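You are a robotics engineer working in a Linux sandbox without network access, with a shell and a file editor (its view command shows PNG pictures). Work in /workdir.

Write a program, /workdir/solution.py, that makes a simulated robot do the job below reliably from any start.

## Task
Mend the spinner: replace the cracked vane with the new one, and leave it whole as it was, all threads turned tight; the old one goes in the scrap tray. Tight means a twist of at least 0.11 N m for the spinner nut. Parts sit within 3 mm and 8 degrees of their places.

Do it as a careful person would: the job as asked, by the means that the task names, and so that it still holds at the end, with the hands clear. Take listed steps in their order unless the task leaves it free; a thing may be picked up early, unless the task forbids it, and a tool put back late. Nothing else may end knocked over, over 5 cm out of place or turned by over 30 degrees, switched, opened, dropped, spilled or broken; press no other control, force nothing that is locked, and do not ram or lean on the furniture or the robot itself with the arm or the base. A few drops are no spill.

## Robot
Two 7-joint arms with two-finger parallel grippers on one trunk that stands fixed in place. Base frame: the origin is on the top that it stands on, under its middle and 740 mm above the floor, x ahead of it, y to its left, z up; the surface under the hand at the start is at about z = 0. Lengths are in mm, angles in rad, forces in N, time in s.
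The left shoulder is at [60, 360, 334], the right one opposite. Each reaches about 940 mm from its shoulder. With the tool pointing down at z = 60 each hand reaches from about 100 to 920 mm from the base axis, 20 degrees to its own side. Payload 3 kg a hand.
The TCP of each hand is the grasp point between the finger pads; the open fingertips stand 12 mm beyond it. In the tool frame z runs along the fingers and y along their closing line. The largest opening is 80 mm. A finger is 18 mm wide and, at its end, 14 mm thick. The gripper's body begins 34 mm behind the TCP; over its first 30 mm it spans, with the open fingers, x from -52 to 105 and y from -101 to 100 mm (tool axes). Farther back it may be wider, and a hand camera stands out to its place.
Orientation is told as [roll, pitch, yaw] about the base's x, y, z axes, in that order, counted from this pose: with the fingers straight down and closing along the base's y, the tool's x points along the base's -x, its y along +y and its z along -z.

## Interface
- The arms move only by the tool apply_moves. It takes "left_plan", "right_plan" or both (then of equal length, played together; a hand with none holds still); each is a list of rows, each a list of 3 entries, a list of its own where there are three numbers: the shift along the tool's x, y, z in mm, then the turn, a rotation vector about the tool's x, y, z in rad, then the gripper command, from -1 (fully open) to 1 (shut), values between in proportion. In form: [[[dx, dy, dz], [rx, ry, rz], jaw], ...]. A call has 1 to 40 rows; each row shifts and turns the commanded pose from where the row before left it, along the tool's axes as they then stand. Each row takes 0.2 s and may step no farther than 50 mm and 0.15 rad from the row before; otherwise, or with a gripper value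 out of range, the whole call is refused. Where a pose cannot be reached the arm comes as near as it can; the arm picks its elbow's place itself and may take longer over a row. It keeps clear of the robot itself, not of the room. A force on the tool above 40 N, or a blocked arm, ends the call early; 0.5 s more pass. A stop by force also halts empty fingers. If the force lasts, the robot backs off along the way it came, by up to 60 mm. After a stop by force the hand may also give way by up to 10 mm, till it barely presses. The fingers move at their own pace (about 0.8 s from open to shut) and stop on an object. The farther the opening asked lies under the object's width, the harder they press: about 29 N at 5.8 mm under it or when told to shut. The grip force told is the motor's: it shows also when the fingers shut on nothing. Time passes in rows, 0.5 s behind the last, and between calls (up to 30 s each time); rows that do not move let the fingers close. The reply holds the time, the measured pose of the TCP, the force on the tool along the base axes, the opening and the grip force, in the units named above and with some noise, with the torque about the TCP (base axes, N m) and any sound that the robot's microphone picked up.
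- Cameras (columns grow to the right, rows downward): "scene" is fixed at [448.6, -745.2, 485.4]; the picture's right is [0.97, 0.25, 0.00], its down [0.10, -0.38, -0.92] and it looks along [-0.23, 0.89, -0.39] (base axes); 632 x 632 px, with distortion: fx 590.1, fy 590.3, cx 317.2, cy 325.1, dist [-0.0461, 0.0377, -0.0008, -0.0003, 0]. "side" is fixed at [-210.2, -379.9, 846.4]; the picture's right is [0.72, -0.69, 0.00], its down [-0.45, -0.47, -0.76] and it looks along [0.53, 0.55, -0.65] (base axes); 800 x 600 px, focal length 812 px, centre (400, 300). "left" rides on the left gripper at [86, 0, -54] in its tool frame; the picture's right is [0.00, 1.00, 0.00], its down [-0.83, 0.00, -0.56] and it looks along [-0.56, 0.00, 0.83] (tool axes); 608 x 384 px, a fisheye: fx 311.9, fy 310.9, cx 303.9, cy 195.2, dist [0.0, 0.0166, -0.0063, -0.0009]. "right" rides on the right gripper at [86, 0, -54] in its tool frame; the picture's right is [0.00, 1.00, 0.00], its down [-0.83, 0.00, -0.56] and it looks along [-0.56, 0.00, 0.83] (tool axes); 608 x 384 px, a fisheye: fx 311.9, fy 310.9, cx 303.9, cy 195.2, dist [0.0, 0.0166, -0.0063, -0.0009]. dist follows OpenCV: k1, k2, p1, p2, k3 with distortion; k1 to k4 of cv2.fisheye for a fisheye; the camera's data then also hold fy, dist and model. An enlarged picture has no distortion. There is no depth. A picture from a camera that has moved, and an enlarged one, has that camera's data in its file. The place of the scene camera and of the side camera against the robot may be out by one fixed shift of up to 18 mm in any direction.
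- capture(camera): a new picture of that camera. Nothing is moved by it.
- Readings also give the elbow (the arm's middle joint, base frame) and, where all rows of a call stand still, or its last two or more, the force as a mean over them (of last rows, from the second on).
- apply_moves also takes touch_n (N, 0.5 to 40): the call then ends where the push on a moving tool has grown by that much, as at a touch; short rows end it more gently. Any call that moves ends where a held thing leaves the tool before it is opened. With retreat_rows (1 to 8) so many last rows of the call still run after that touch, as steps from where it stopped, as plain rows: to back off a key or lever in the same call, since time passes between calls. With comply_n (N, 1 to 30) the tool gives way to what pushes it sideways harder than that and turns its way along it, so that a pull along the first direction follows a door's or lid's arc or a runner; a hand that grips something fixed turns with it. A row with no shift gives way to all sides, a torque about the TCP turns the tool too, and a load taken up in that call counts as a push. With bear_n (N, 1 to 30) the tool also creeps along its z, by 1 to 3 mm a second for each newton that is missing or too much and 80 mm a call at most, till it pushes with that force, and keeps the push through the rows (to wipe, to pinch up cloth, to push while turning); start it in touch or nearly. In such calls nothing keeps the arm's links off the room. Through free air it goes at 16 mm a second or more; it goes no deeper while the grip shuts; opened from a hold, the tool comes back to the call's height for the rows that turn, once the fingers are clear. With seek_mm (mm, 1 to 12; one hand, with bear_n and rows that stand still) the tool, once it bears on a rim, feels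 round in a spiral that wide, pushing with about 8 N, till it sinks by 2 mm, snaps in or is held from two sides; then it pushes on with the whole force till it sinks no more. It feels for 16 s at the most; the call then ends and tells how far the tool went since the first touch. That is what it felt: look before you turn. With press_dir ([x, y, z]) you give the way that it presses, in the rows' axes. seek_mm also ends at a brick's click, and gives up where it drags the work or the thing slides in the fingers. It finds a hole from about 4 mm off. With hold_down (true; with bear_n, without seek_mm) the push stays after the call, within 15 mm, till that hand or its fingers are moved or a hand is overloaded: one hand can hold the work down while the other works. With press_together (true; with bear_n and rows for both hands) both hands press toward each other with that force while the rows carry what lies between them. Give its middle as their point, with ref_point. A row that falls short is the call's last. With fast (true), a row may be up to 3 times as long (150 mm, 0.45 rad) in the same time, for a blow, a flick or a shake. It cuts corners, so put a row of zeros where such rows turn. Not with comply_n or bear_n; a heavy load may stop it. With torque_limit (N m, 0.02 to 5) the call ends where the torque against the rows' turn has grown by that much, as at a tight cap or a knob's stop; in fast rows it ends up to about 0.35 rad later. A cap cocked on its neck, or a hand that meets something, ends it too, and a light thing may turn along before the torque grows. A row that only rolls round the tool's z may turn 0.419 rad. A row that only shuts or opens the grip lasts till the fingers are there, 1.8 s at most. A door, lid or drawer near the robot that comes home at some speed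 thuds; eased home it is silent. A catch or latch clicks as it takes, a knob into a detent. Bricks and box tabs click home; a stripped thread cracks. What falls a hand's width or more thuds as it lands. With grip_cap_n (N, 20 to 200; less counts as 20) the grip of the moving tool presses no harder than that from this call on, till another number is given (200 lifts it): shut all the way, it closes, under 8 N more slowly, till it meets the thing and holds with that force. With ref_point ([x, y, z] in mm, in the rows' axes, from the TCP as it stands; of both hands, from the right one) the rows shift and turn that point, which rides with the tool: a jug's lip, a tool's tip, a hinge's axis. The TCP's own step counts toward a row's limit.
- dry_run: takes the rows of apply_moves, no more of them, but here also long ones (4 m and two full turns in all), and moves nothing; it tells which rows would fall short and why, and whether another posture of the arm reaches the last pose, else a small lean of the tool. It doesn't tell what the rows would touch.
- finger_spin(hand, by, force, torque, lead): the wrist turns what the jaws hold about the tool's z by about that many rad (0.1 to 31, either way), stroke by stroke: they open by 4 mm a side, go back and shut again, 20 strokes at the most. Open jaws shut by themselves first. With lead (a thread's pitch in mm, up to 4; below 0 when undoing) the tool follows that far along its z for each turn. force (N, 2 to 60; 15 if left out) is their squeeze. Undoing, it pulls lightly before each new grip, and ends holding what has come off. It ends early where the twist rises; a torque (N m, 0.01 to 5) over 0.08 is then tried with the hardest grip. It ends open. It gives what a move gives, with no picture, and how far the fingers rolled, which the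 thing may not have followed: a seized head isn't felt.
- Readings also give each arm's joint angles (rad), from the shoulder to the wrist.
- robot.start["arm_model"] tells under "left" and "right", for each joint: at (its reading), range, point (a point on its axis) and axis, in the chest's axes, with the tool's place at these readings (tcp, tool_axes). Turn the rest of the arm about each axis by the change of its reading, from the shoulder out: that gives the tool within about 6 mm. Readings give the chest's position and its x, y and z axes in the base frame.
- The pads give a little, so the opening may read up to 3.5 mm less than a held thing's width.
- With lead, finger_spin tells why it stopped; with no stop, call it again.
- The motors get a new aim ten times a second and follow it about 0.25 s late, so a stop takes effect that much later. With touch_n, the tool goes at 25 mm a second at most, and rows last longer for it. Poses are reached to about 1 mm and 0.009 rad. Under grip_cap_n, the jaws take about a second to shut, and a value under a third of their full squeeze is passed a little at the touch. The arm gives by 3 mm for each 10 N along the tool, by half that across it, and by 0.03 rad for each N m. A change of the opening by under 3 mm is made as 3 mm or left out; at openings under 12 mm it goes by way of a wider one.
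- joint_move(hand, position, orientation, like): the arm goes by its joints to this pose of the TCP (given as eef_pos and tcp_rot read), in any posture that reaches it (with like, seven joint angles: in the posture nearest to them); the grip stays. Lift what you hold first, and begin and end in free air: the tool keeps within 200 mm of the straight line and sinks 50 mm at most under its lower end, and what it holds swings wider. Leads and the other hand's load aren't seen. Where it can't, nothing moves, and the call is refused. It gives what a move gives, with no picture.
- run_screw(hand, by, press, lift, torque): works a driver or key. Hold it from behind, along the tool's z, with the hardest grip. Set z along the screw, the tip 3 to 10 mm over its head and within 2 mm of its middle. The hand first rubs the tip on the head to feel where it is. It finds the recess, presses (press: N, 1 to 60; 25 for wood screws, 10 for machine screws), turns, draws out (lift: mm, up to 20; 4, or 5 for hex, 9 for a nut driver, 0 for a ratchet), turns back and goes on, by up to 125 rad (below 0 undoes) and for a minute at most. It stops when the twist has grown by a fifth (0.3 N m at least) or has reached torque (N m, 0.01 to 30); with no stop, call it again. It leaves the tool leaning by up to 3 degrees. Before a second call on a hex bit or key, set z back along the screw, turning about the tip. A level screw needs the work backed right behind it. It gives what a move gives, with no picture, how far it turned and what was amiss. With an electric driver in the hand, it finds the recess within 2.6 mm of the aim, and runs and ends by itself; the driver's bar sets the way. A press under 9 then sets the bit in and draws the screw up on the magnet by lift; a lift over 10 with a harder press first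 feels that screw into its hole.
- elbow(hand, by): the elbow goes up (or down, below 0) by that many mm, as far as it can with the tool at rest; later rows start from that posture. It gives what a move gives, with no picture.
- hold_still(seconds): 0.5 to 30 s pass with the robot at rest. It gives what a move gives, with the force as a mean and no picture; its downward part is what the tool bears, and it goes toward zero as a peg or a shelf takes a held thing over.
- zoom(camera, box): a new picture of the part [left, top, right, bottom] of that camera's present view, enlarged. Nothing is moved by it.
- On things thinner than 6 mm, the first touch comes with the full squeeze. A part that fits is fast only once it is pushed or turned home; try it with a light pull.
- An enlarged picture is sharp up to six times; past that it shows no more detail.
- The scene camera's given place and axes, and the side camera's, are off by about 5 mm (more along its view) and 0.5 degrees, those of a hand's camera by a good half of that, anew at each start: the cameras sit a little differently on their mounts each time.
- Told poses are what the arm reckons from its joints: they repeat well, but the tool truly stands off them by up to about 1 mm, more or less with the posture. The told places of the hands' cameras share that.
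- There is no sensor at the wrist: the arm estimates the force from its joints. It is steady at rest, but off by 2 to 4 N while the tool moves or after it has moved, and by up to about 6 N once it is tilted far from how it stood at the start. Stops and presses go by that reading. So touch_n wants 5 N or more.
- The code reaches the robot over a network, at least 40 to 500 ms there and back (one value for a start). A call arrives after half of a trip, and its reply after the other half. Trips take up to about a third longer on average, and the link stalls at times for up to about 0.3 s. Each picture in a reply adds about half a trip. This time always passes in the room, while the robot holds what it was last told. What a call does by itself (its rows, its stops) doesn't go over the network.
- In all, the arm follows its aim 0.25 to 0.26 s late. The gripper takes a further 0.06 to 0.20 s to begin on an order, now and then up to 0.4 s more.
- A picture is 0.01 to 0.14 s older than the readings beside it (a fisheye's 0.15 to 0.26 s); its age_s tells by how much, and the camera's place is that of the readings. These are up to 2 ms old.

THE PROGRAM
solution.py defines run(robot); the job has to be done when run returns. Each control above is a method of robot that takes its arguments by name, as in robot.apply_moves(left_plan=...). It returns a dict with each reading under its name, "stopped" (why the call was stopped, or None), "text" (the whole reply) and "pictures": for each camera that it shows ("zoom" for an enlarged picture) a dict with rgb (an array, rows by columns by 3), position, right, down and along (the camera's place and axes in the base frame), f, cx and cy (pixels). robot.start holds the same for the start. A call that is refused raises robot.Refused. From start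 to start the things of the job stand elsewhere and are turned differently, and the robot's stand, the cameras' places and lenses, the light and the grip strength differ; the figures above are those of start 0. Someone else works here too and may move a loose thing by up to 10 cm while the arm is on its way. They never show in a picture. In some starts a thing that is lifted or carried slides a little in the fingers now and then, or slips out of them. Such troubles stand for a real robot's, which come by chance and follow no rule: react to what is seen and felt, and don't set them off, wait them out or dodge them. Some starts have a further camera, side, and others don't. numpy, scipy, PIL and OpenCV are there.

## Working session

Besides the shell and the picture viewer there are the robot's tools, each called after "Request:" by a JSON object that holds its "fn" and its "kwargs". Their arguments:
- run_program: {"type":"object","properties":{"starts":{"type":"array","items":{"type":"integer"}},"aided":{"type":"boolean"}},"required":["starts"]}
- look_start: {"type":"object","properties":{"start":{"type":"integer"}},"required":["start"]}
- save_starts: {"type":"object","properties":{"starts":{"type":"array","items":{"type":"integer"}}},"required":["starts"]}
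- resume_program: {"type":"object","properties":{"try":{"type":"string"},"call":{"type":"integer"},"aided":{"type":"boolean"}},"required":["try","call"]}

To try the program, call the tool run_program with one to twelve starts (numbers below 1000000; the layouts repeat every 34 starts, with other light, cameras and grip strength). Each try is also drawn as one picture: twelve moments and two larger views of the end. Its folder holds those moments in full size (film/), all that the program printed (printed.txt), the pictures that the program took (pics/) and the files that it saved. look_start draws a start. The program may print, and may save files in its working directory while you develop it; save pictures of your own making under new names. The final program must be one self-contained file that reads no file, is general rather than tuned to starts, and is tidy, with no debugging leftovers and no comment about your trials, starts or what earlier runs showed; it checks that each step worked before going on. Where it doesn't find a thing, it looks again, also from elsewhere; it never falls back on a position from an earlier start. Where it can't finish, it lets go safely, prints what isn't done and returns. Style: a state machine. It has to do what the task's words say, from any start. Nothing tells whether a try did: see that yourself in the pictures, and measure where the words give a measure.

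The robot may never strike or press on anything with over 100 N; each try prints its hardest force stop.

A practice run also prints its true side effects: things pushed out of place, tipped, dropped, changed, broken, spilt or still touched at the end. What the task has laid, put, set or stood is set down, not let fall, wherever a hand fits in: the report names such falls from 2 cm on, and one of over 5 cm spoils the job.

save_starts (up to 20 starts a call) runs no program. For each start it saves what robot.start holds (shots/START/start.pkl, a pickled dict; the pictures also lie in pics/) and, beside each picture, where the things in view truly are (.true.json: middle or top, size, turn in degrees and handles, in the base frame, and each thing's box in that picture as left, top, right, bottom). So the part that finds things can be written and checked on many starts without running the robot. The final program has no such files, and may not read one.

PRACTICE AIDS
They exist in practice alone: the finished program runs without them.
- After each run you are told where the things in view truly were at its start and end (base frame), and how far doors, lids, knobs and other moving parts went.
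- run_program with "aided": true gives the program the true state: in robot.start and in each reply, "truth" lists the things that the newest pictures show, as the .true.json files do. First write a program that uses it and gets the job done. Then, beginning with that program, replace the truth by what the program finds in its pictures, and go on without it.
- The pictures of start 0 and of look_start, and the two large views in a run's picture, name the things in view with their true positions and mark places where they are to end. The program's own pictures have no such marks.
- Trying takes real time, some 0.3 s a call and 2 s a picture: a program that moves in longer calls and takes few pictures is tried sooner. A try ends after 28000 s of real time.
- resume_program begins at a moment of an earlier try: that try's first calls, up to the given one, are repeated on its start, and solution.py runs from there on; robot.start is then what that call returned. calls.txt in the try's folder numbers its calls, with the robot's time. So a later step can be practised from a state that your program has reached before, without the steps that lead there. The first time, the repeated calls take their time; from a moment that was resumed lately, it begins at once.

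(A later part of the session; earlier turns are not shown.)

View /workdir/my/sheet_scene0.png

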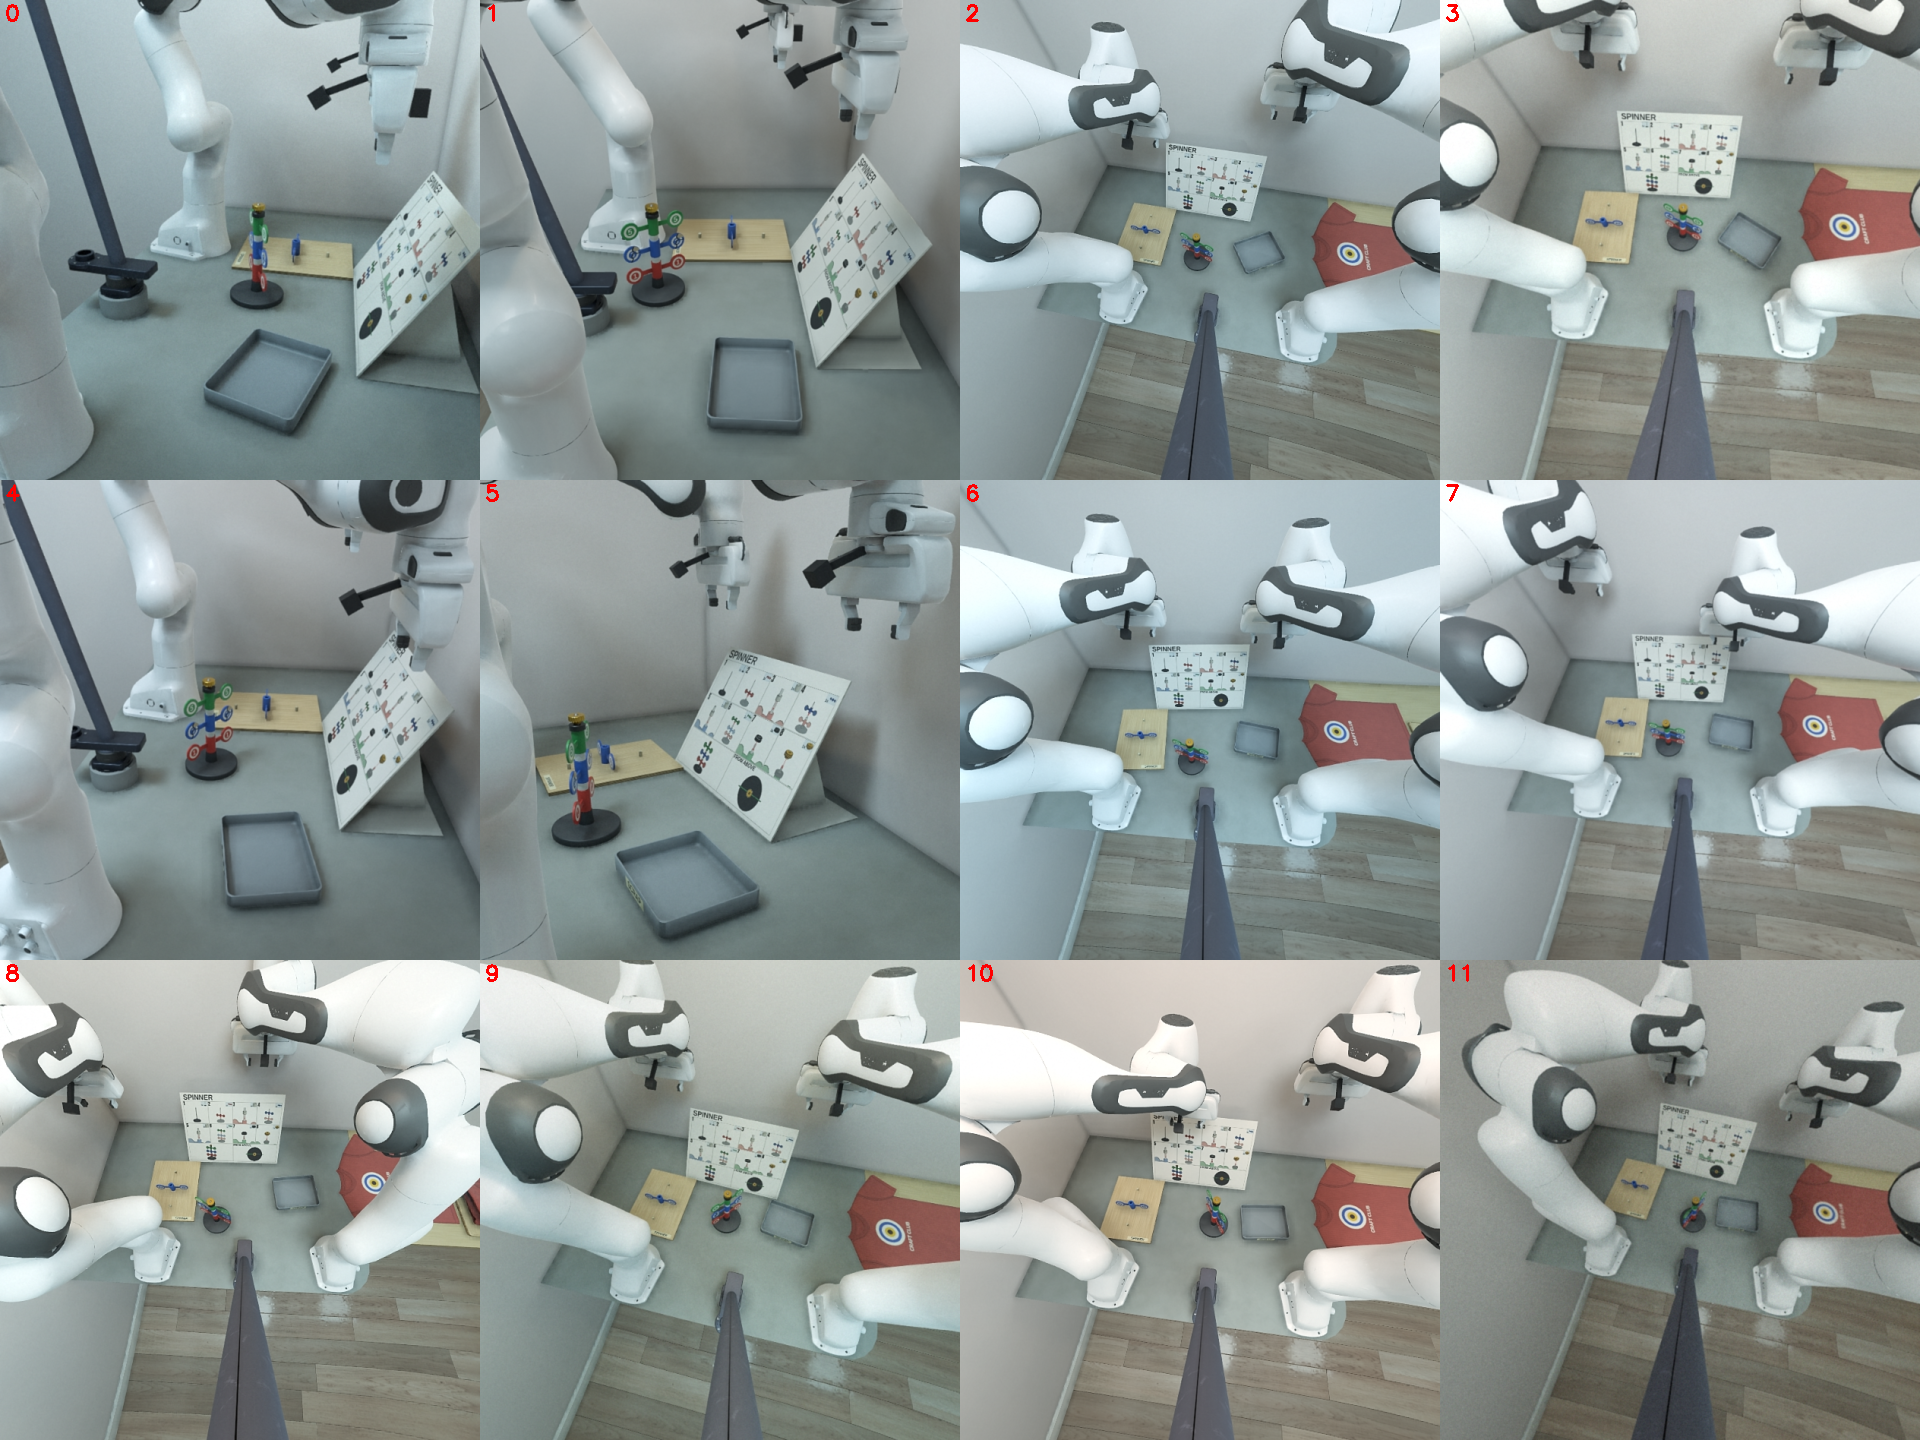

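View /workdir/my/sheet_side0.png

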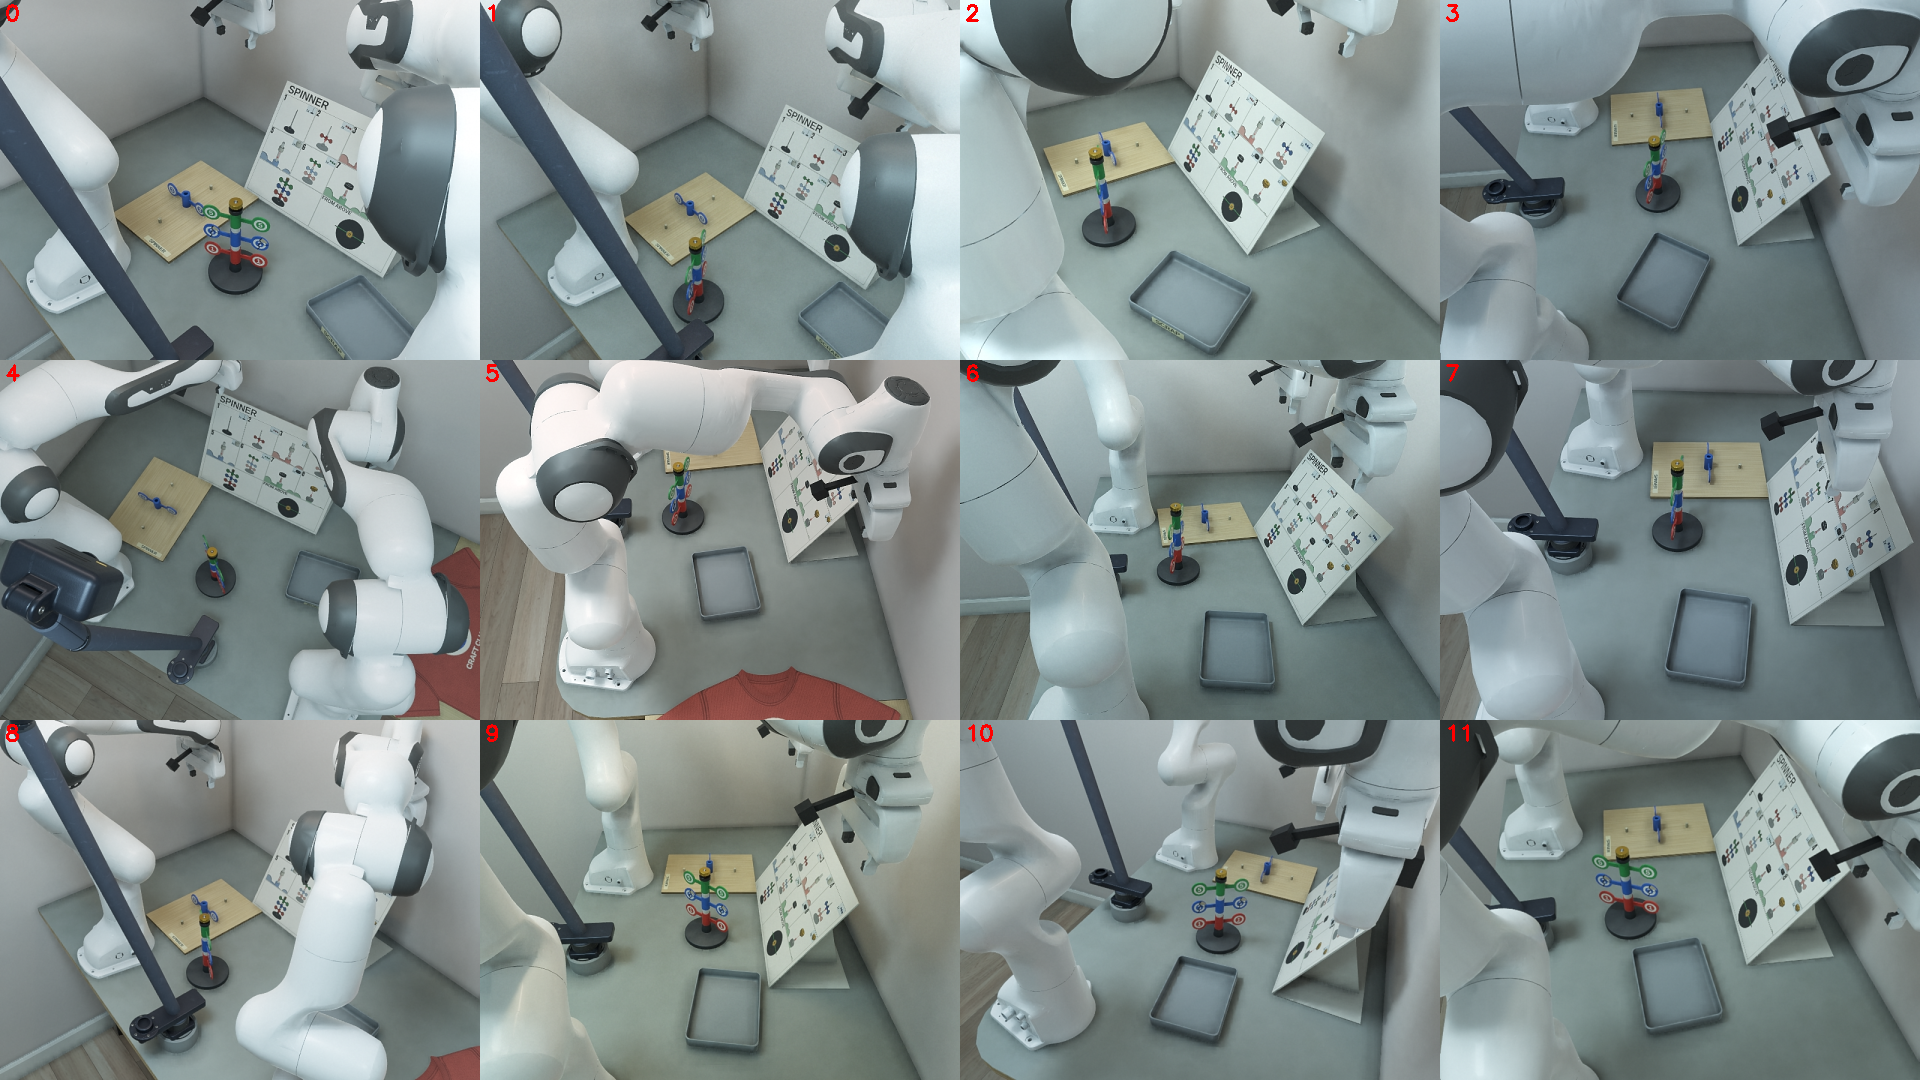

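```bash
cd /workdir; cat > lib0.py <<'EOF'
import numpy as np, cv2
from scipy.spatial.transform import Rotation as Rot
R0 = np.diag([-1., 1., -1.])
def rot_of(rpy): return Rot.from_euler('xyz', rpy).as_matrix() @ R0
def rpy_of(R): return Rot.from_matrix(R @ R0.T).as_euler('xyz')
def down(yaw, pitch=0.): return Rot.from_euler('z', yaw).as_matrix() @ Rot.from_euler('y', pitch).as_matrix() @ R0
def project(pic, P):
    P = np.atleast_2d(np.asarray(P, float)) - pic['position']
    x, y, z = P @ pic['right'], P @ pic['down'], P @ pic['along']
    f, fy = pic['f'], pic.get('fy', pic['f'])
    m = pic.get('model')
    if m == 'fisheye':
        r = np.hypot(x, y) + 1e-9; th = np.arctan2(r, z); k = pic['dist']
        td = th * (1 + k[0]*th**2 + k[1]*th**4 + k[2]*th**6 + k[3]*th**8)
        a, b = x / r * td, y / r * td
    else:
        a, b = x / z, y / z
        if m == 'radial':
            k1, k2, p1, p2, k3 = pic['dist']; r2 = a*a + b*b; g = 1 + k1*r2 + k2*r2**2 + k3*r2**3
            a, b = a*g + 2*p1*a*b + p2*(r2 + 2*a*a), b*g + p1*(r2 + 2*b*b) + 2*p2*a*b
    return np.c_[pic['cx'] + f*a, pic['cy'] + fy*b]
class Bot:
    def __init__(s, robot):
        s.r = robot; s.last = robot.start
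        s.p = {h: np.array(robot.start[h+'_eef_pos'], float) for h in ('left', 'right')}
        s.R = {h: rot_of(robot.start[h+'_tcp_rot']) for h in ('left', 'right')}
        s.jaw = {h: (-1. if robot.start[h+'_opening']>70 else 1.) for h in ('left','right')}
    def sync(s, h):
        s.p[h] = np.array(s.last[h+'_eef_pos'], float); s.R[h] = rot_of(s.last[h+'_tcp_rot'])
    def rows(s, h, p, R=None, jaw=None, step=40, astep=.14, still=0):
        R = s.R[h] if R is None else R
        if jaw is not None: s.jaw[h] = jaw
        p = np.asarray(p, float); rv = Rot.from_matrix(s.R[h].T @ R).as_rotvec()
        n = int(max(1, np.ceil(np.linalg.norm(p - s.p[h]) / step), np.ceil(np.linalg.norm(rv) / astep)))
        out = []; Rc = s.R[h]
        for i in range(n):
            out.append([(Rc.T @ (p - s.p[h]) / n).tolist(), (rv / n).tolist(), s.jaw[h]])
            Rc = Rc @ Rot.from_rotvec(rv / n).as_matrix()
        out += [[[0,0,0],[0,0,0],s.jaw[h]]]*still
        s.p[h], s.R[h] = p, R
        return out
    def show(s, h, tag=''):
        r = s.last
        print(tag, h, 't', r['clock'], 'p', r[h+'_eef_pos'], 'rot', r[h+'_tcp_rot'], 'F', r[h+'_ft_force'], 'M', r[h+'_moment'], 'open', r[h+'_opening'], r[h+'_grip_force'], 'stop', r['stopped'], 'q', r[h+'_joint angles'], 'pics', list(r.get('pictures',{})))
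    def go(s, h, p, R=None, jaw=None, step=40, still=0, tag='', **kw):
        rows = s.rows(h, p, R, jaw, step, still=still)
        for i in range(0, len(rows), 40):
            s.last = s.r.apply_moves(**{h+'_plan': rows[i:i+40]}, **kw)
            if s.last['stopped']: s.sync(h); break
        s.show(h, tag)
        return s.last
def save(name, pic):
    import pickle
    cv2.imwrite(name + '.png', pic['rgb'][:, :, ::-1]); pickle.dump(pic, open(name + '.pkl', 'wb'))
EOF
cat > e1.py <<'EOF'
def run(robot):
    b = Bot(robot)
    print([a for a in dir(robot) if not a.startswith('_')])
    T = {t['name']: t for t in robot.start['truth']}
    print(robot.start['truth'])
    S = np.array(T['spinner foot']['centre'])
    side = robot.start['pictures']['side']
    def zoom(cam, pic, P, half, name):
        u, v = project(pic, P)[0]
        r = robot.zoom(camera=cam, box=[int(u-half), int(v-half), int(u+half), int(v+half)])
        print(r['text']); z = r['pictures']['zoom']; print({k: (v if k != 'rgb' else v.shape) for k, v in z.items()})
        save(name, z)
    zoom('side', side, [S[0], S[1], 110], 90, 'z_side')
    zoom('side', side, [S[0], S[1], 190], 45, 'z_side_top')
    zoom('side', side, T['new vane']['centre'], 60, 'z_side_new')
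    zoom('scene', robot.start['pictures']['scene'], [S[0], S[1], 170], 45, 'z_scene_top')
    # right hand looks at the leaflet
    b.go('right', [450, -250, 400])
    r = b.go('left', [420, 100, 400], down(0, -0.3))
    print(r['text'])
    r = robot.capture(camera='left'); save('leaflet', r['pictures']['left'])
    r = robot.zoom(camera='left', box=[130, 20, 480, 300]); save('leaflet_z', r['pictures']['zoom'])
    b.go('left', [S[0], S[1], 330], down(0))
    r = robot.capture(camera='left'); save('above330', r['pictures']['left'])
    b.go('left', [S[0], S[1], 260], down(0))
    r = robot.capture(camera='left'); save('above260', r['pictures']['left'])
    zoom('left', r['pictures']['left'], [S[0], S[1], 200], 60, 'z_above260')
    N = T['new vane']['centre']
    b.go('left', [S[0], S[1], 330], down(0))
    b.go('left', [N[0], N[1], 330], down(0))
    r = robot.capture(camera='left'); save('board330', r['pictures']['left'])
    b.go('left', [N[0], N[1], 200], down(0))
    r = robot.capture(camera='left'); save('board200', r['pictures']['left'])
    b.go('left', [N[0], N[1], 100], down(0))
    r = robot.capture(camera='left'); save('board100', r['pictures']['left'])
    zoom('left', r['pictures']['left'], N, 100, 'z_board100')
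EOF
cat lib0.py e1.py > solution.py
```

```text
(no output)
```

Request:
{"fn": "run_program", "kwargs": {"starts": [0], "aided": true}}

```text
start 0: the program ran to its end; ended at 13 s after 21 calls; force stops 0; side effects: none; picture: runs/003_start0/film.png
truly, at the start (base frame, mm): spinner foot middle [260.0, 123.0, 108.0], turned -63.0 degrees; red vane middle [260.0, 123.0, 62.0], turned -63.0 degrees; vane spacer middle [260.0, 123.0, 89.0], turned -63.0 degrees; new vane middle [314.0, 359.0, 29.0], turned -87.0 degrees; vane spacer middle [260.0, 123.0, 143.0], turned -63.0 degrees; green vane middle [260.0, 123.0, 170.0], turned -63.0 degrees; thrust washer middle [260.0, 123.0, 194.0], turned -63.0 degrees; spinner nut middle [260.0, 123.0, 208.0], turned -63.0 degrees; cracked vane middle [260.0, 123.0, 116.0], turned -63.0 degrees; scrap top [346.0, -153.0, 4.0], turned -104.0 degrees; spinner leaflet middle [571.0, 103.0, 133.0], turned -88.0 degrees; scrap tray middle [346.0, -153.0, 15.0], turned -104.0 degrees; vane board middle [313.0, 359.0, 12.0], turned -88.0 degrees
truly, at the end (base frame, mm): spinner foot middle [260.0, 123.0, 108.0], turned -63.0 degrees; red vane middle [260.0, 123.0, 62.0], turned -63.0 degrees; vane spacer middle [260.0, 123.0, 89.0], turned -63.0 degrees; new vane middle [314.0, 359.0, 29.0], turned -87.0 degrees; vane spacer middle [260.0, 123.0, 143.0], turned -63.0 degrees; green vane middle [260.0, 123.0, 170.0], turned -63.0 degrees; thrust washer middle [260.0, 123.0, 194.0], turned -63.0 degrees; spinner nut middle [260.0, 123.0, 208.0], turned -63.0 degrees; cracked vane middle [260.0, 123.0, 116.0], turned -63.0 degrees; scrap top [346.0, -153.0, 4.0], turned -104.0 degrees;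 vane board middle [313.0, 359.0, 12.0], turned -88.0 degrees; spinner leaflet middle [571.0, 103.0, 133.0], turned -88.0 degrees; scrap tray middle [346.0, -153.0, 15.0], turned -104.0 degrees
 0.586] pics []
clock: 4.2
left_eef_pos: [420.1, 99.7, 400.4]
left_tcp_rot: [0.005, -0.3, 0.003]
left_ft_force: [1.6, 2.7, 0.1]
left_moment: [-0.34, 0.1, 0.08]
left_opening: 80.2
left_grip_force: 0.0
left_joint angles: [0.204, -0.541, 0.429, 2.457, 0.051, 0.937, 0.586]
left_elbow: [-43.2, 345.8, 643.8]
right_eef_pos: [449.7, -250.3, 400.1]
right_tcp_rot: [0.0, 0.003, -0.002]
right_ft_force: [0.1, 1.2, -0.4]
right_moment: [-0.19, -0.14, 0.08]
right_opening: 80.2
right_grip_force: 0.1
right_joint angles: [0.368, -0.482, -0.08, 2.377, -0.038, 1.248, 0.309]
right_elbow: [-6.1, -393.0, 651.9]
left joints allow a turn about the tool's z of: [5.061, -2.094]
chest position: [-0.0, 0.2, 333.9]
chest axes: [[1.0, 0.0, 0.0], [0.0, 1.0, 0.0], [0.0, 0.0, 1.0]]
 left t 5.9 p [259.6, 122.8, 330.5] rot [-0.003, 0.0, 0.005] F [2.7, 0.5, 0.9] M [0.02, 0.35, 0.18] open 80.2 0.1 stop None q [0.443, -0.838, 0.387, 2.754, 0.307, 1.199, 0.6] pics []
 left t 7.0 p [259.5, 122.9, 260.5] rot [-0.002, 0.004, 0.005] F [2.8, 0.5, 2.7] M [-0.17, 0.23, 0.17] open 80.2 0.0 stop None q [0.457, -0.738, 0.445, 2.882, 0.361, 0.981, 0.595] pics []
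4.91 times; it has an f, cx and cy of its own
{'position': array([172.9, 122.6, 315.6]), 'right': array([-0.0032,  1.    , -0.0035]), 'down': array([0.828 , 0.0045, 0.5607]), 'along': array([ 0.5608, -0.001 , -0.828 ]), 'f': 1530.8, 'cx': 298.0, 'cy': 227.2, 'age_s': 0.218, 'rgb': (608, 608, 3)}
 left t 8.3 p [259.9, 123.0, 330.0] rot [-0.003, 0.0, 0.005] F [1.4, 1.1, 0.3] M [-0.31, 0.21, 0.03] open 80.2 0.0 stop None q [0.445, -0.836, 0.386, 2.754, 0.307, 1.199, 0.6] pics []
 left t 10.2 p [313.2, 358.6, 329.9] rot [-0.005, 0.003, 0.005] F [0.2, 0.2, -0.1] M [-0.2, -0.01, 0.1] open 80.2 0.1 stop None q [0.12, -1.023, -0.106, 2.883, -0.089, 1.283, 0.096] pics []
 left t 12.0 p [313.7, 358.3, 205.0] rot [-0.002, 0.002, 0.002] F [-0.1, 0.4, 0.5] M [-0.08, -0.04, 0.1] open 80.2 0.0 stop None q [0.862, -1.319, -1.091, 3.032, -1.065, 1.372, 0.764] pics []
 left t 12.9 p [313.6, 358.5, 205.4] rot [0.002, 0.003, 0.002] F [0.1, -0.2, 0.5] M [-0.12, 0.02, 0.02] open 80.2 0.0 stop None q [0.864, -1.318, -1.087, 3.032, -1.063, 1.374, 0.764] pics []
2.62 times; it has an f, cx and cy of its own
{'position': array([227.1, 358.4, 260.5]), 'right': array([ 6.e-04,  1.e+00, -3.e-04]), 'down': array([ 8.285e-01, -4.000e-04,  5.599e-01]), 'along': array([ 5.599e-01, -6.000e-04, -8.285e-01]), 'f': 816.9, 'cx': 303.4, 'cy': 531.6, 'age_s': 0.221, 'rgb': (608, 608, 3)}
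```

```bash
cd /workdir; ls -R runs/003_start0 | head -80; cat runs/003_start0/calls.txt; head -c 5000 runs/003_start0/printed.txt
```

```text
runs/003_start0:
above260.pkl
above260.png
above330.pkl
above330.png
board100.pkl
board100.png
board200.pkl
board200.png
board330.pkl
board330.png
calls.txt
film
film.png
leaflet.pkl
leaflet.png
leaflet_z.pkl
leaflet_z.png
pics
printed.txt
solution.py
z_above260.pkl
z_above260.png
z_board100.pkl
z_board100.png
z_scene_top.pkl
z_scene_top.png
z_side.pkl
z_side.png
z_side_new.pkl
z_side_new.png
z_side_top.pkl
z_side_top.png

runs/003_start0/film:
00_0s.png
01_0s.png
02_6s.png
03_6s.png
04_6s.png
05_6s.png
06_12s.png
07_12s.png
08_12s.png
09_12s.png
10_13s.png
11_13s.png

runs/003_start0/pics:
000_left.json
000_left.png
000_right.json
000_right.png
000_scene.json
000_scene.png
000_side.json
000_side.png
001_zoom.json
001_zoom.png
002_zoom.json
002_zoom.png
003_zoom.json
003_zoom.png
004_zoom.json
004_zoom.png
007_left.json
007_left.png
008_zoom.json
008_zoom.png
011_left.json
011_left.png
013_left.json
013_left.png
014_zoom.json
014_zoom.png
017_left.json
017_left.png
020_left.json
020_left.png
022_left.json
1 0.1 s zoom
2 0.2 s zoom
3 0.3 s zoom
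4 0.5 s zoom
5 2.2 s apply_moves
6 4.2 s apply_moves
7 4.2 s capture
8 4.3 s zoom
9 5.9 s apply_moves
10 6.0 s capture
11 7.0 s apply_moves
12 7.2 s capture
13 7.3 s zoom
14 8.3 s apply_moves
15 10.2 s apply_moves
16 10.3 s capture
17 12.0 s apply_moves
18 12.1 s capture
19 12.9 s apply_moves
20 13.0 s capture
21 13.1 s zoom
['Refused', 'start']
[{'name': 'spinner foot', 'centre': [260.0, 123.0, 108.0], 'size': [120.0, 120.0, 217.0], 'yaw': -63.0, 'tilt': 0, 'foot_top_z': [0.0, 217.0]}, {'name': 'red vane', 'centre': [260.0, 123.0, 62.0], 'size': [142.0, 21.0, 40.0], 'yaw': -63.0, 'tilt': 0, 'foot_top_z': [42.0, 82.0]}, {'name': 'vane spacer', 'centre': [260.0, 123.0, 89.0], 'size': [18.0, 17.0, 14.0], 'yaw': -63.0, 'tilt': 0, 'foot_top_z': [82.0, 96.0]}, {'name': 'new vane', 'centre': [314.0, 359.0, 29.0], 'size': [142.0, 21.0, 40.0], 'yaw': -87.0, 'tilt': 0, 'foot_top_z': [9.0, 49.0]}, {'name': 'vane spacer', 'centre': [260.0, 123.0, 143.0], 'size': [18.0, 17.0, 14.0], 'yaw': -63.0, 'tilt': 0, 'foot_top_z': [136.0, 150.0]}, {'name': 'green vane', 'centre': [260.0, 123.0, 170.0], 'size': [142.0, 21.0, 40.0], 'yaw': -63.0, 'tilt': 0, 'foot_top_z': [150.0, 190.0]}, {'name': 'thrust washer', 'centre': [260.0, 123.0, 194.0], 'size': [28.0, 27.0, 9.0], 'yaw': -63.0, 'tilt': 0, 'foot_top_z': [190.0, 199.0]}, {'name': 'spinner nut', 'centre': [260.0, 123.0, 208.0], 'size': [26.0, 25.0, 14.0], 'yaw': -63.0, 'tilt': 0, 'foot_top_z': [201.0, 215.0]}, {'name': 'cracked vane', 'centre': [260.0, 123.0, 116.0], 'size': [142.0, 21.0, 40.0], 'yaw': -63.0, 'tilt': 0, 'foot_top_z': [96.0, 136.0]}, {'name': 'scrap', 'top': [346.0, -153.0, 4.0], 'size': [184.0, 144.0], 'yaw': -104.0}, {'name': 'spinner leaflet', 'centre': [571.0, 103.0, 133.0], 'size': [420.0, 193.0, 265.0], 'yaw': -88.0,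 'tilt': 0, 'foot_top_z': [0.0, 265.0]}, {'name': 'scrap tray', 'centre': [346.0, -153.0, 15.0], 'size': [190.0, 150.0, 30.0], 'yaw': -104.0, 'tilt': 0, 'foot_top_z': [0.0, 30.0]}, {'name': 'vane board', 'centre': [313.0, 359.0, 12.0], 'size': [220.0, 300.0, 23.0], 'yaw': -88.0, 'tilt': 0, 'foot_top_z': [0.0, 23.0]}]
3.33 times; it has an f, cx and cy of its own
{'position': array([-210.2, -379.9,  846.4]), 'right': array([ 0.7234, -0.6905,  0.    ]), 'down': array([-0.4456, -0.4668, -0.7639]), 'along': array([ 0.5274,  0.5525, -0.6454]), 'f': 2707.8, 'cx': 420.0, 'cy': -16.7, 'age_s': 0.1, 'rgb': (600, 800, 3)}
6.67 times; it has an f, cx and cy of its own
{'position': array([-210.2, -379.9,  846.4]), 'right': array([ 0.7234, -0.6905,  0.    ]), 'down': array([-0.4456, -0.4668, -0.7639]), 'along': array([ 0.5274,  0.5525, -0.6454]), 'f': 5415.7, 'cx': 446.7, 'cy': -20.0, 'age_s': 0.086, 'rgb': (600, 800, 3)}
5.00 times; it has an f, cx and cy of its own
{'position': array([-210.2, -379.9,  846.4]), 'right': array([ 0.7234, -0.6905,  0.    ]), 'down': array([-0.4456, -0.4668, -0.7639]), 'along': array([ 0.5274,  0.5525, -0.6454]), 'f': 4061.8, 'cx': 840.0, 'cy': 150.0, 'age_s': 0.073, 'rgb': (600, 800, 3)}
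7.02 times; it has an f, cx and cy of its own
{'position': array([ 448.6, -745.2,  485.4]), 'right': array([0.9675, 0.2527, 0.    ]), 'down': array([ 0.0988, -0.3785, -0.9203]), 'along': array([-0.2325,  0.8904, -0.3912]), 'f': 4140.7, 'cx': 155.7, 'cy': 569.5, 'age_s': 0.047, 'rgb': (632, 632, 3)}
 right t 2.2 p [449.7, -250.2, 400.2] rot [0.002, 0.002, -0.002] F [0.2, 1.2, -0.2] M [-0.19, -0.13, 0.07] open 80.2 0.0 stop None q [0.368, -0.482, -0.082, 2.377, -0.037, 1.246, 0.309] pics []
 left t 4.2 p [420.1, 99.7, 400.4] rot [0.005, -0.3, 0.003] F [1.6, 2.7, 0.1] M [-0.34, 0.1, 0.08] open 80.2 0.0 stop None q [0.204, -0.541, 0.429, 2.457, 0.051, 0.937, 0.586] pics []
clock: 4.2
left_eef_pos: [420.1, 99.7, 400.4]
left_tcp_rot: [0.005, -0.3, 0.003]
left_ft_force: [1.6, 2.7, 0.1]
left_moment: [-0.34, 0.1, 0.08]
left_opening: 80.2
left_grip_force: 0.0
left_joint angles: [0.204, -0.541, 0.429, 2.457, 0.051, 0.937, 0.586]
left_elbow: [-43.2, 345.8, 643.8]
right_eef_pos: [449.7, -250.3, 400.1]
right_tcp_rot: [0.0, 0.003, -0.002]
right_ft_force: [0.1, 1.2, -0.4]
right_moment: [-0.19, -0.14, 0.08]
right_opening: 80.2
right_grip_force: 0.1
right_joint angles: [0.368, -0.482, -0.08, 2.377, -0.038, 1.248, 0.309]
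right_elbow: [-6.1, -393.0, 651.9]
left joints allow a turn about the tool's z of: [5.061, -2.094]
chest position: [-0.0, 0.2, 333.9]
chest axes: [[1.0, 0.0, 0.0], [0.0, 1.0, 0.0], [0.0, 0.0, 1.0]]
 left t 5.9 p [259.6, 122.8, 330.5] rot [-0.003, 0.0, 0.005] F [2.7, 0.5, 0.9] M [0.02, 0.35, 0.18] open 80.2 0.1 stop None q [0.443, -0.838, 0.387, 2.754, 0.307, 1.199, 0.6] pics []
 left t 7.0 p [259.5, 122.9, 260.5] rot [-0.002, 0.004, 0.005] F [2.8, 0.5, 2.7] M [-0.17, 0.23, 0.17] open 80.2 0.0 stop None q [0.457, -0.738, 0.445, 2.882, 0.361, 0.981, 0.595] pics []
4.91 times; it has an f, cx and cy of its own
{'position': array([172.9, 122.6, 315.6]), 'right': array([-0.0032,  1.    , -0.0035]), 'down': array([0.828 , 0.0045, 0.5607]), 'along': array([ 0.5608, -0.001 , -0.828 ]), 'f': 1530.8, 'cx': 298.0, 'cy': 227.2, 'age_s': 0.218, 'rgb': (608, 608, 3)}
 left t 8.3 p [259.9, 123.0, 330.0] rot [-0.003, 0.0, 0.005] F [1.4, 1.1, 0.3] M [-0.31, 0.21, 0.03] open 80.2 0.0 stop None q [0.445, -0.836, 0.386, 2.754, 0.307, 1.199, 0.6] pics []
 left t 10.2 p [313.2, 358.6,
```

```bash
cd /workdir; cat > sheet.py <<'EOF'
import sys,cv2,numpy as np
out,cols,w=sys.argv[1],int(sys.argv[2]),int(sys.argv[3])
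ims=[]
for f in sys.argv[4:]:
    im=cv2.imread(f); h=int(im.shape[0]*w/im.shape[1]); im=cv2.resize(im,(w,h),interpolation=cv2.INTER_AREA if w<im.shape[1] else cv2.INTER_CUBIC)
    cv2.putText(im,f.split('/')[-1][:-4],(4,16),0,0.5,(0,0,255),1); ims.append(im)
rows=[]
for i in range(0,len(ims),cols):
    r=ims[i:i+cols]; H=max(x.shape[0] for x in r)
    r=[np.vstack([x,np.zeros((H-x.shape[0],w,3),np.uint8)]) for x in r]+[np.zeros((H,w,3),np.uint8)]*(cols-len(r))
    rows.append(np.hstack(r))
cv2.imwrite(out,np.vstack(rows))
EOF
cd runs/003_start0; python3 ../../sheet.py ../../my/a.png 3 608 z_side.png z_side_top.png z_side_new.png z_scene_top.png z_above260.png leaflet_z.png above330.png above260.png board200.png
```

```text
(no output)
```

View /workdir/my/a.png

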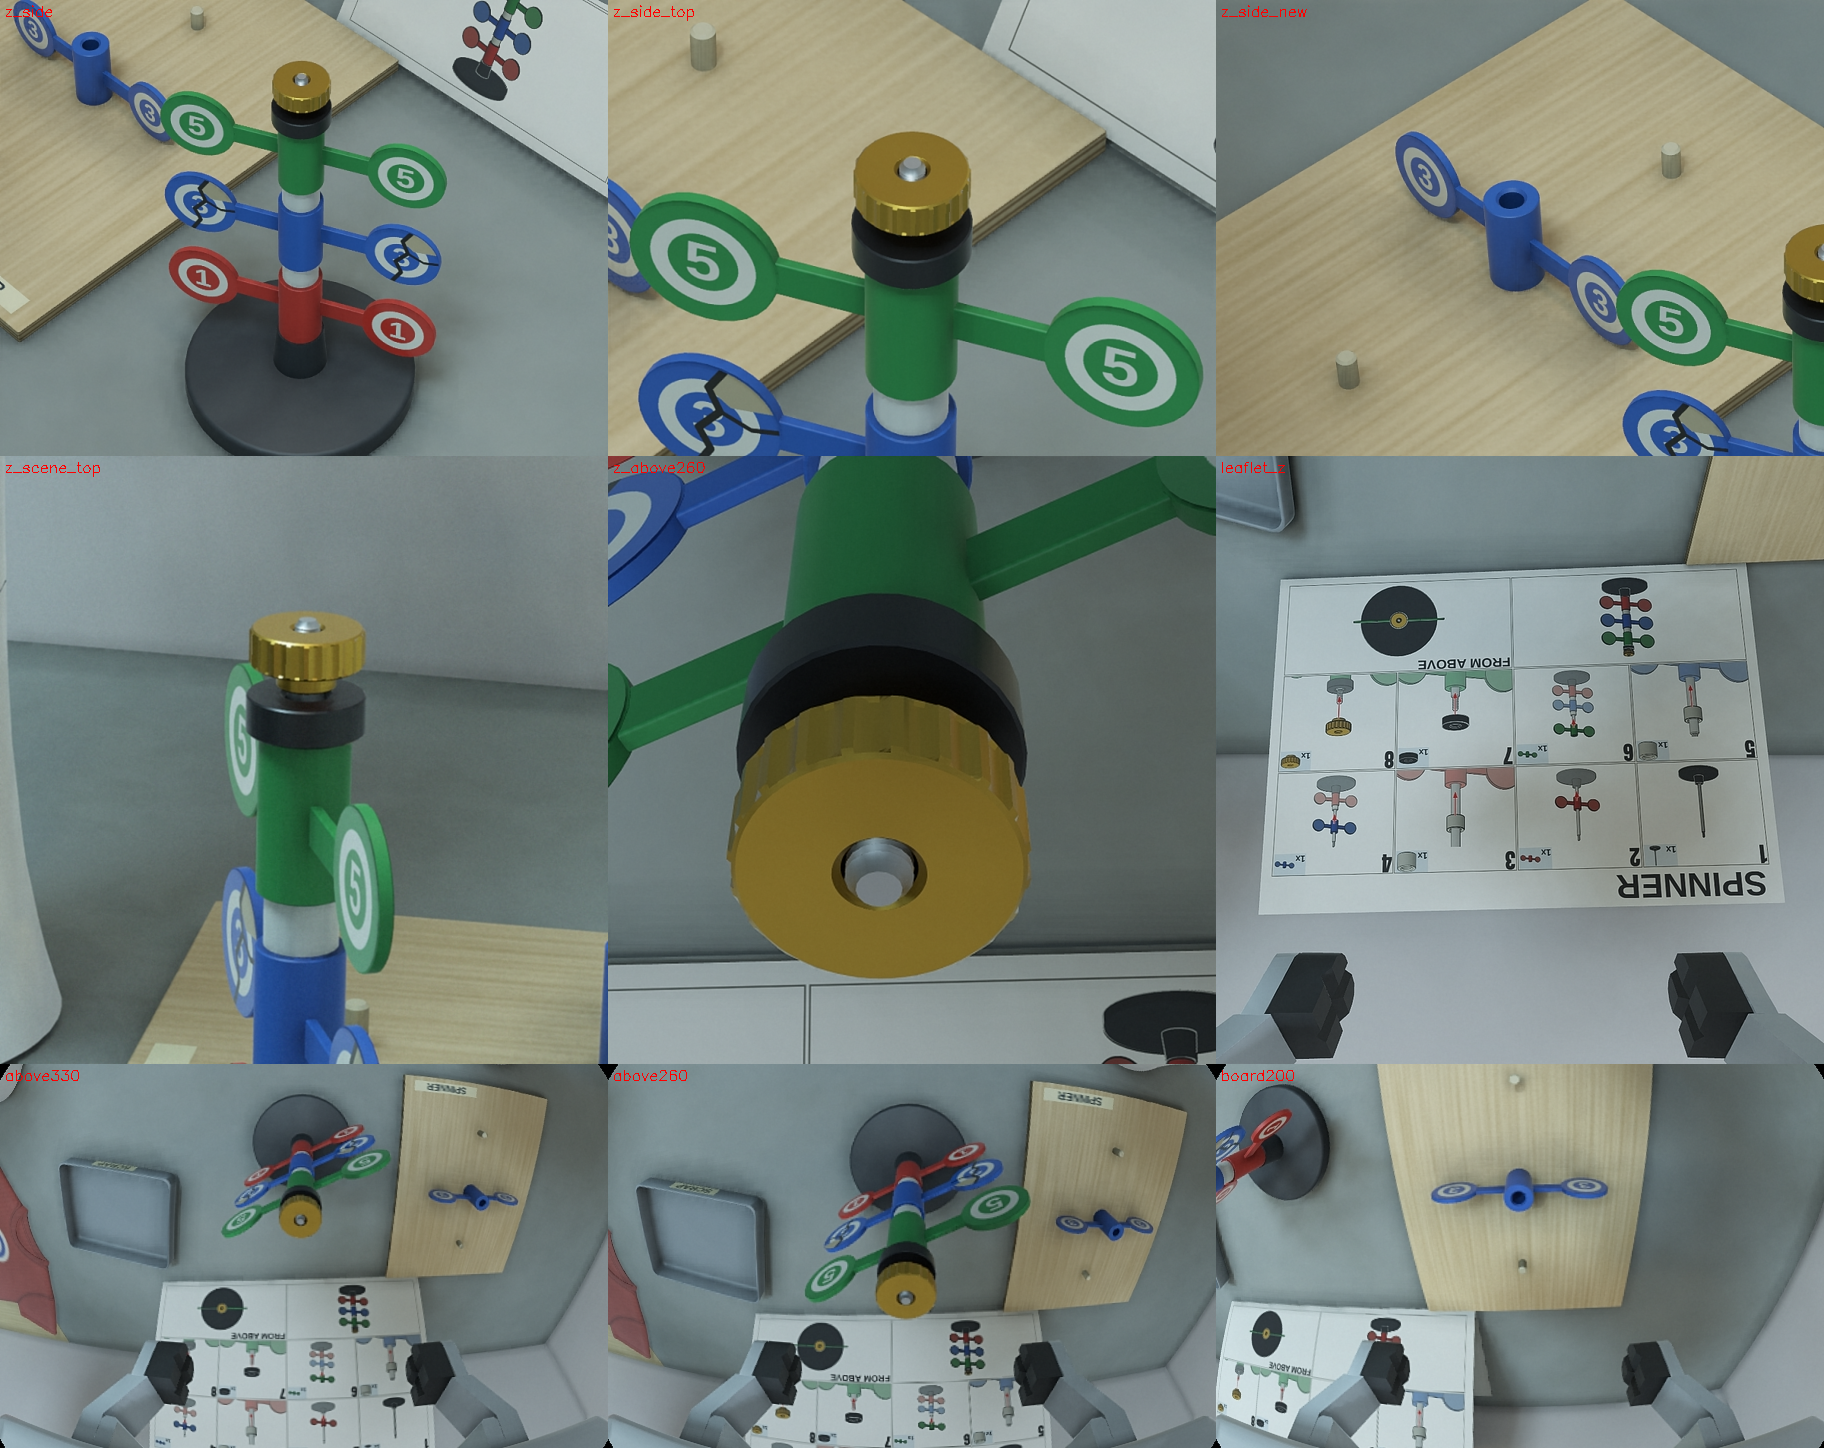

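```bash
cd /workdir; cat > e2.py <<'EOF'
def run(robot):
    b = Bot(robot)
    def zoom(cam, P, half, name):
        pic = robot.capture(camera=cam)['pictures'][cam]
        u, v = project(pic, P)[0]
        r = robot.zoom(camera=cam, box=[int(u-half), int(v-half), int(u+half), int(v+half)])
        save(name, r['pictures']['zoom'])
    # tool y along the scene camera's view
    C = robot.start['pictures']['scene']['position']
    P = np.array([380, -300, 300.])
    d = P - C; yaw = np.arctan2(d[1], d[0]) - np.pi/2
    b.go('right', P + [0,0,100], down(yaw))
    P = np.array([380, -300, 400.])
    import pickle
    pickle.dump({k:v for k,v in b.last.items() if k!='pictures'}, open('st1.pkl','wb'))
    b.go('right', [380,-300,300], down(yaw))
    pickle.dump({k:v for k,v in b.last.items() if k!='pictures'}, open('st1.pkl','wb'))
    zoom('scene', [380,-300,380], 150, 'h_side')
    b.go('right', [380,-300,300], down(yaw-np.pi/2))
    pickle.dump({k:v for k,v in b.last.items() if k!='pictures'}, open('st2.pkl','wb'))
    zoom('scene', [380,-300,380], 150, 'h_back')
    zoom('scene', [380,-300,315], 70, 'h_back_f')
    b.go('right', [380,-300,300], down(yaw-np.pi/2), jaw=0.5, still=5)
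    zoom('scene', [380,-300,315], 70, 'h_back_f2')
    r = robot.capture(camera='right'); save('own', r['pictures']['right'])
    save('own_z', robot.zoom(camera='right', box=[230,240,380,380])['pictures']['zoom'])
    b.go('right', [380,-300,300], down(yaw), jaw=-1, still=5)
    save('own_z2', robot.zoom(camera='right', box=[120,260,220,360])['pictures']['zoom'])
EOF
cat lib0.py e2.py > solution.py
```

```text
(no output)
```

Request:
{"fn": "run_program", "kwargs": {"starts": [0], "aided": true}}

```text
start 0: the program ran to its end; ended at 15 s after 16 calls; force stops 0; side effects: none; picture: runs/004_start0/film.png
truly, at the start (base frame, mm): spinner foot middle [260.0, 123.0, 108.0], turned -63.0 degrees; red vane middle [260.0, 123.0, 62.0], turned -63.0 degrees; vane spacer middle [260.0, 123.0, 89.0], turned -63.0 degrees; new vane middle [314.0, 359.0, 29.0], turned -87.0 degrees; vane spacer middle [260.0, 123.0, 143.0], turned -63.0 degrees; green vane middle [260.0, 123.0, 170.0], turned -63.0 degrees; thrust washer middle [260.0, 123.0, 194.0], turned -63.0 degrees; spinner nut middle [260.0, 123.0, 208.0], turned -63.0 degrees; cracked vane middle [260.0, 123.0, 116.0], turned -63.0 degrees; scrap top [346.0, -153.0, 4.0], turned -104.0 degrees; spinner leaflet middle [571.0, 103.0, 133.0], turned -88.0 degrees; scrap tray middle [346.0, -153.0, 15.0], turned -104.0 degrees; vane board middle [313.0, 359.0, 12.0], turned -88.0 degrees
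truly, at the end (base frame, mm): spinner foot middle [260.0, 123.0, 108.0], turned -63.0 degrees; red vane middle [260.0, 123.0, 62.0], turned -63.0 degrees; vane spacer middle [260.0, 123.0, 89.0], turned -63.0 degrees; new vane middle [314.0, 359.0, 29.0], turned -87.0 degrees; vane spacer middle [260.0, 123.0, 143.0], turned -63.0 degrees; green vane middle [260.0, 123.0, 170.0], turned -63.0 degrees; thrust washer middle [260.0, 123.0, 194.0], turned -63.0 degrees; spinner nut middle [260.0, 123.0, 208.0], turned -63.0 degrees; cracked vane middle [260.0, 123.0, 116.0], turned -63.0 degrees; scrap top [346.0, -153.0, 4.0], turned -104.0 degrees; scrap tray middle [346.0, -153.0, 15.0], turned -104.0 degrees; spinner leaflet middle [571.0, 103.0, 133.0], turned -88.0 degrees; vane board middle [313.0, 359.0, 12.0], turned -88.0 degrees; red t-shirt middle [390.0, -611.0, 2.0], its own corners (two of the hem, then the upper outer ends) [[208.0, -871.0, 2.0], [572.0, -871.0, 3.0], [664.0, -484.0, 3.0], [116.0, -484.0, 3.0]], the middle of its top edge [390.0, -387.0, 2.0], 100% lying open
 right t 2.7 p [380.9, -299.6, 401.2] rot [0.0, 0.0, 0.155] F [1.5, -0.2, 0.2] M [-0.05, 0.16, -0.02] open 80.2 0.1 stop None q [0.36, -0.754, -0.138, 2.562, -0.098, 1.33, 0.126] pics []
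 right t 3.9 p [380.1, -299.5, 300.6] rot [0.0, 0.002, 0.155] F [0.3, -0.6, 0.8] M [-0.05, 0.09, 0.19] open 80.2 0.0 stop None q [0.361, -0.689, -0.173, 2.782, -0.126, 1.047, 0.136] pics []
 right t 7.8 p [380.1, -300.8, 300.2] rot [-0.004, -0.004, -1.419] F [0.5, 0.1, -0.8] M [-0.21, 0.04, 0.0] open 80.2 0.1 stop None q [0.033, -0.686, 0.15, 2.782, 0.106, 1.047, 1.513] pics []
 right t 10.6 p [380.1, -300.7, 300.0] rot [-0.002, -0.004, -1.417] F [0.8, -0.2, -0.1] M [-0.17, 0.01, 0.0] open 19.8 0.2 stop None q [0.033, -0.688, 0.15, 2.784, 0.106, 1.044, 1.513] pics []
 right t 14.9 p [379.8, -300.4, 300.3] rot [-0.002, -0.002, 0.152] F [0.9, 0.1, -0.1] M [-0.16, -0.01, 0.08] open 80.2 0.0 stop None q [0.363, -0.693, -0.176, 2.786, -0.131, 1.045, 0.141] pics []
```

```bash
cd /workdir; cat > t1.py <<'EOF'
from lib0 import *
import pickle
D='runs/004_start0/'
for n,st,ax in [('h_side','st1',0),('h_back','st2',1),('h_back_f','st2',1),('h_back_f2','st2',1)]:
    pic=pickle.load(open(D+n+'.pkl','rb')); s=pickle.load(open(D+st+'.pkl','rb'))
    R=rot_of(s['right_tcp_rot']); p=np.array(s['right_eef_pos'])
    im=pic['rgb'][:,:,::-1].copy()
    for a in range(-120,121,20):
        for z in range(-220,21,20):
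            v=np.array([0,0,z],float); v[ax]=a
            u=project(pic,p+R@v)[0]
            cv2.circle(im,tuple(int(x) for x in u),2 if (a and z) else 3,(0,0,255) if (a and z) else (0,200,0),-1)
    cv2.imwrite('my/'+n+'.png',im)
EOF
python3 t1.py; python3 sheet.py my/a.png 3 632 my/h_side.png my/h_back.png my/h_back_f.png my/h_back_f2.png runs/004_start0/own_z.png runs/004_start0/own_z2.png
```

```text
(no output)
```

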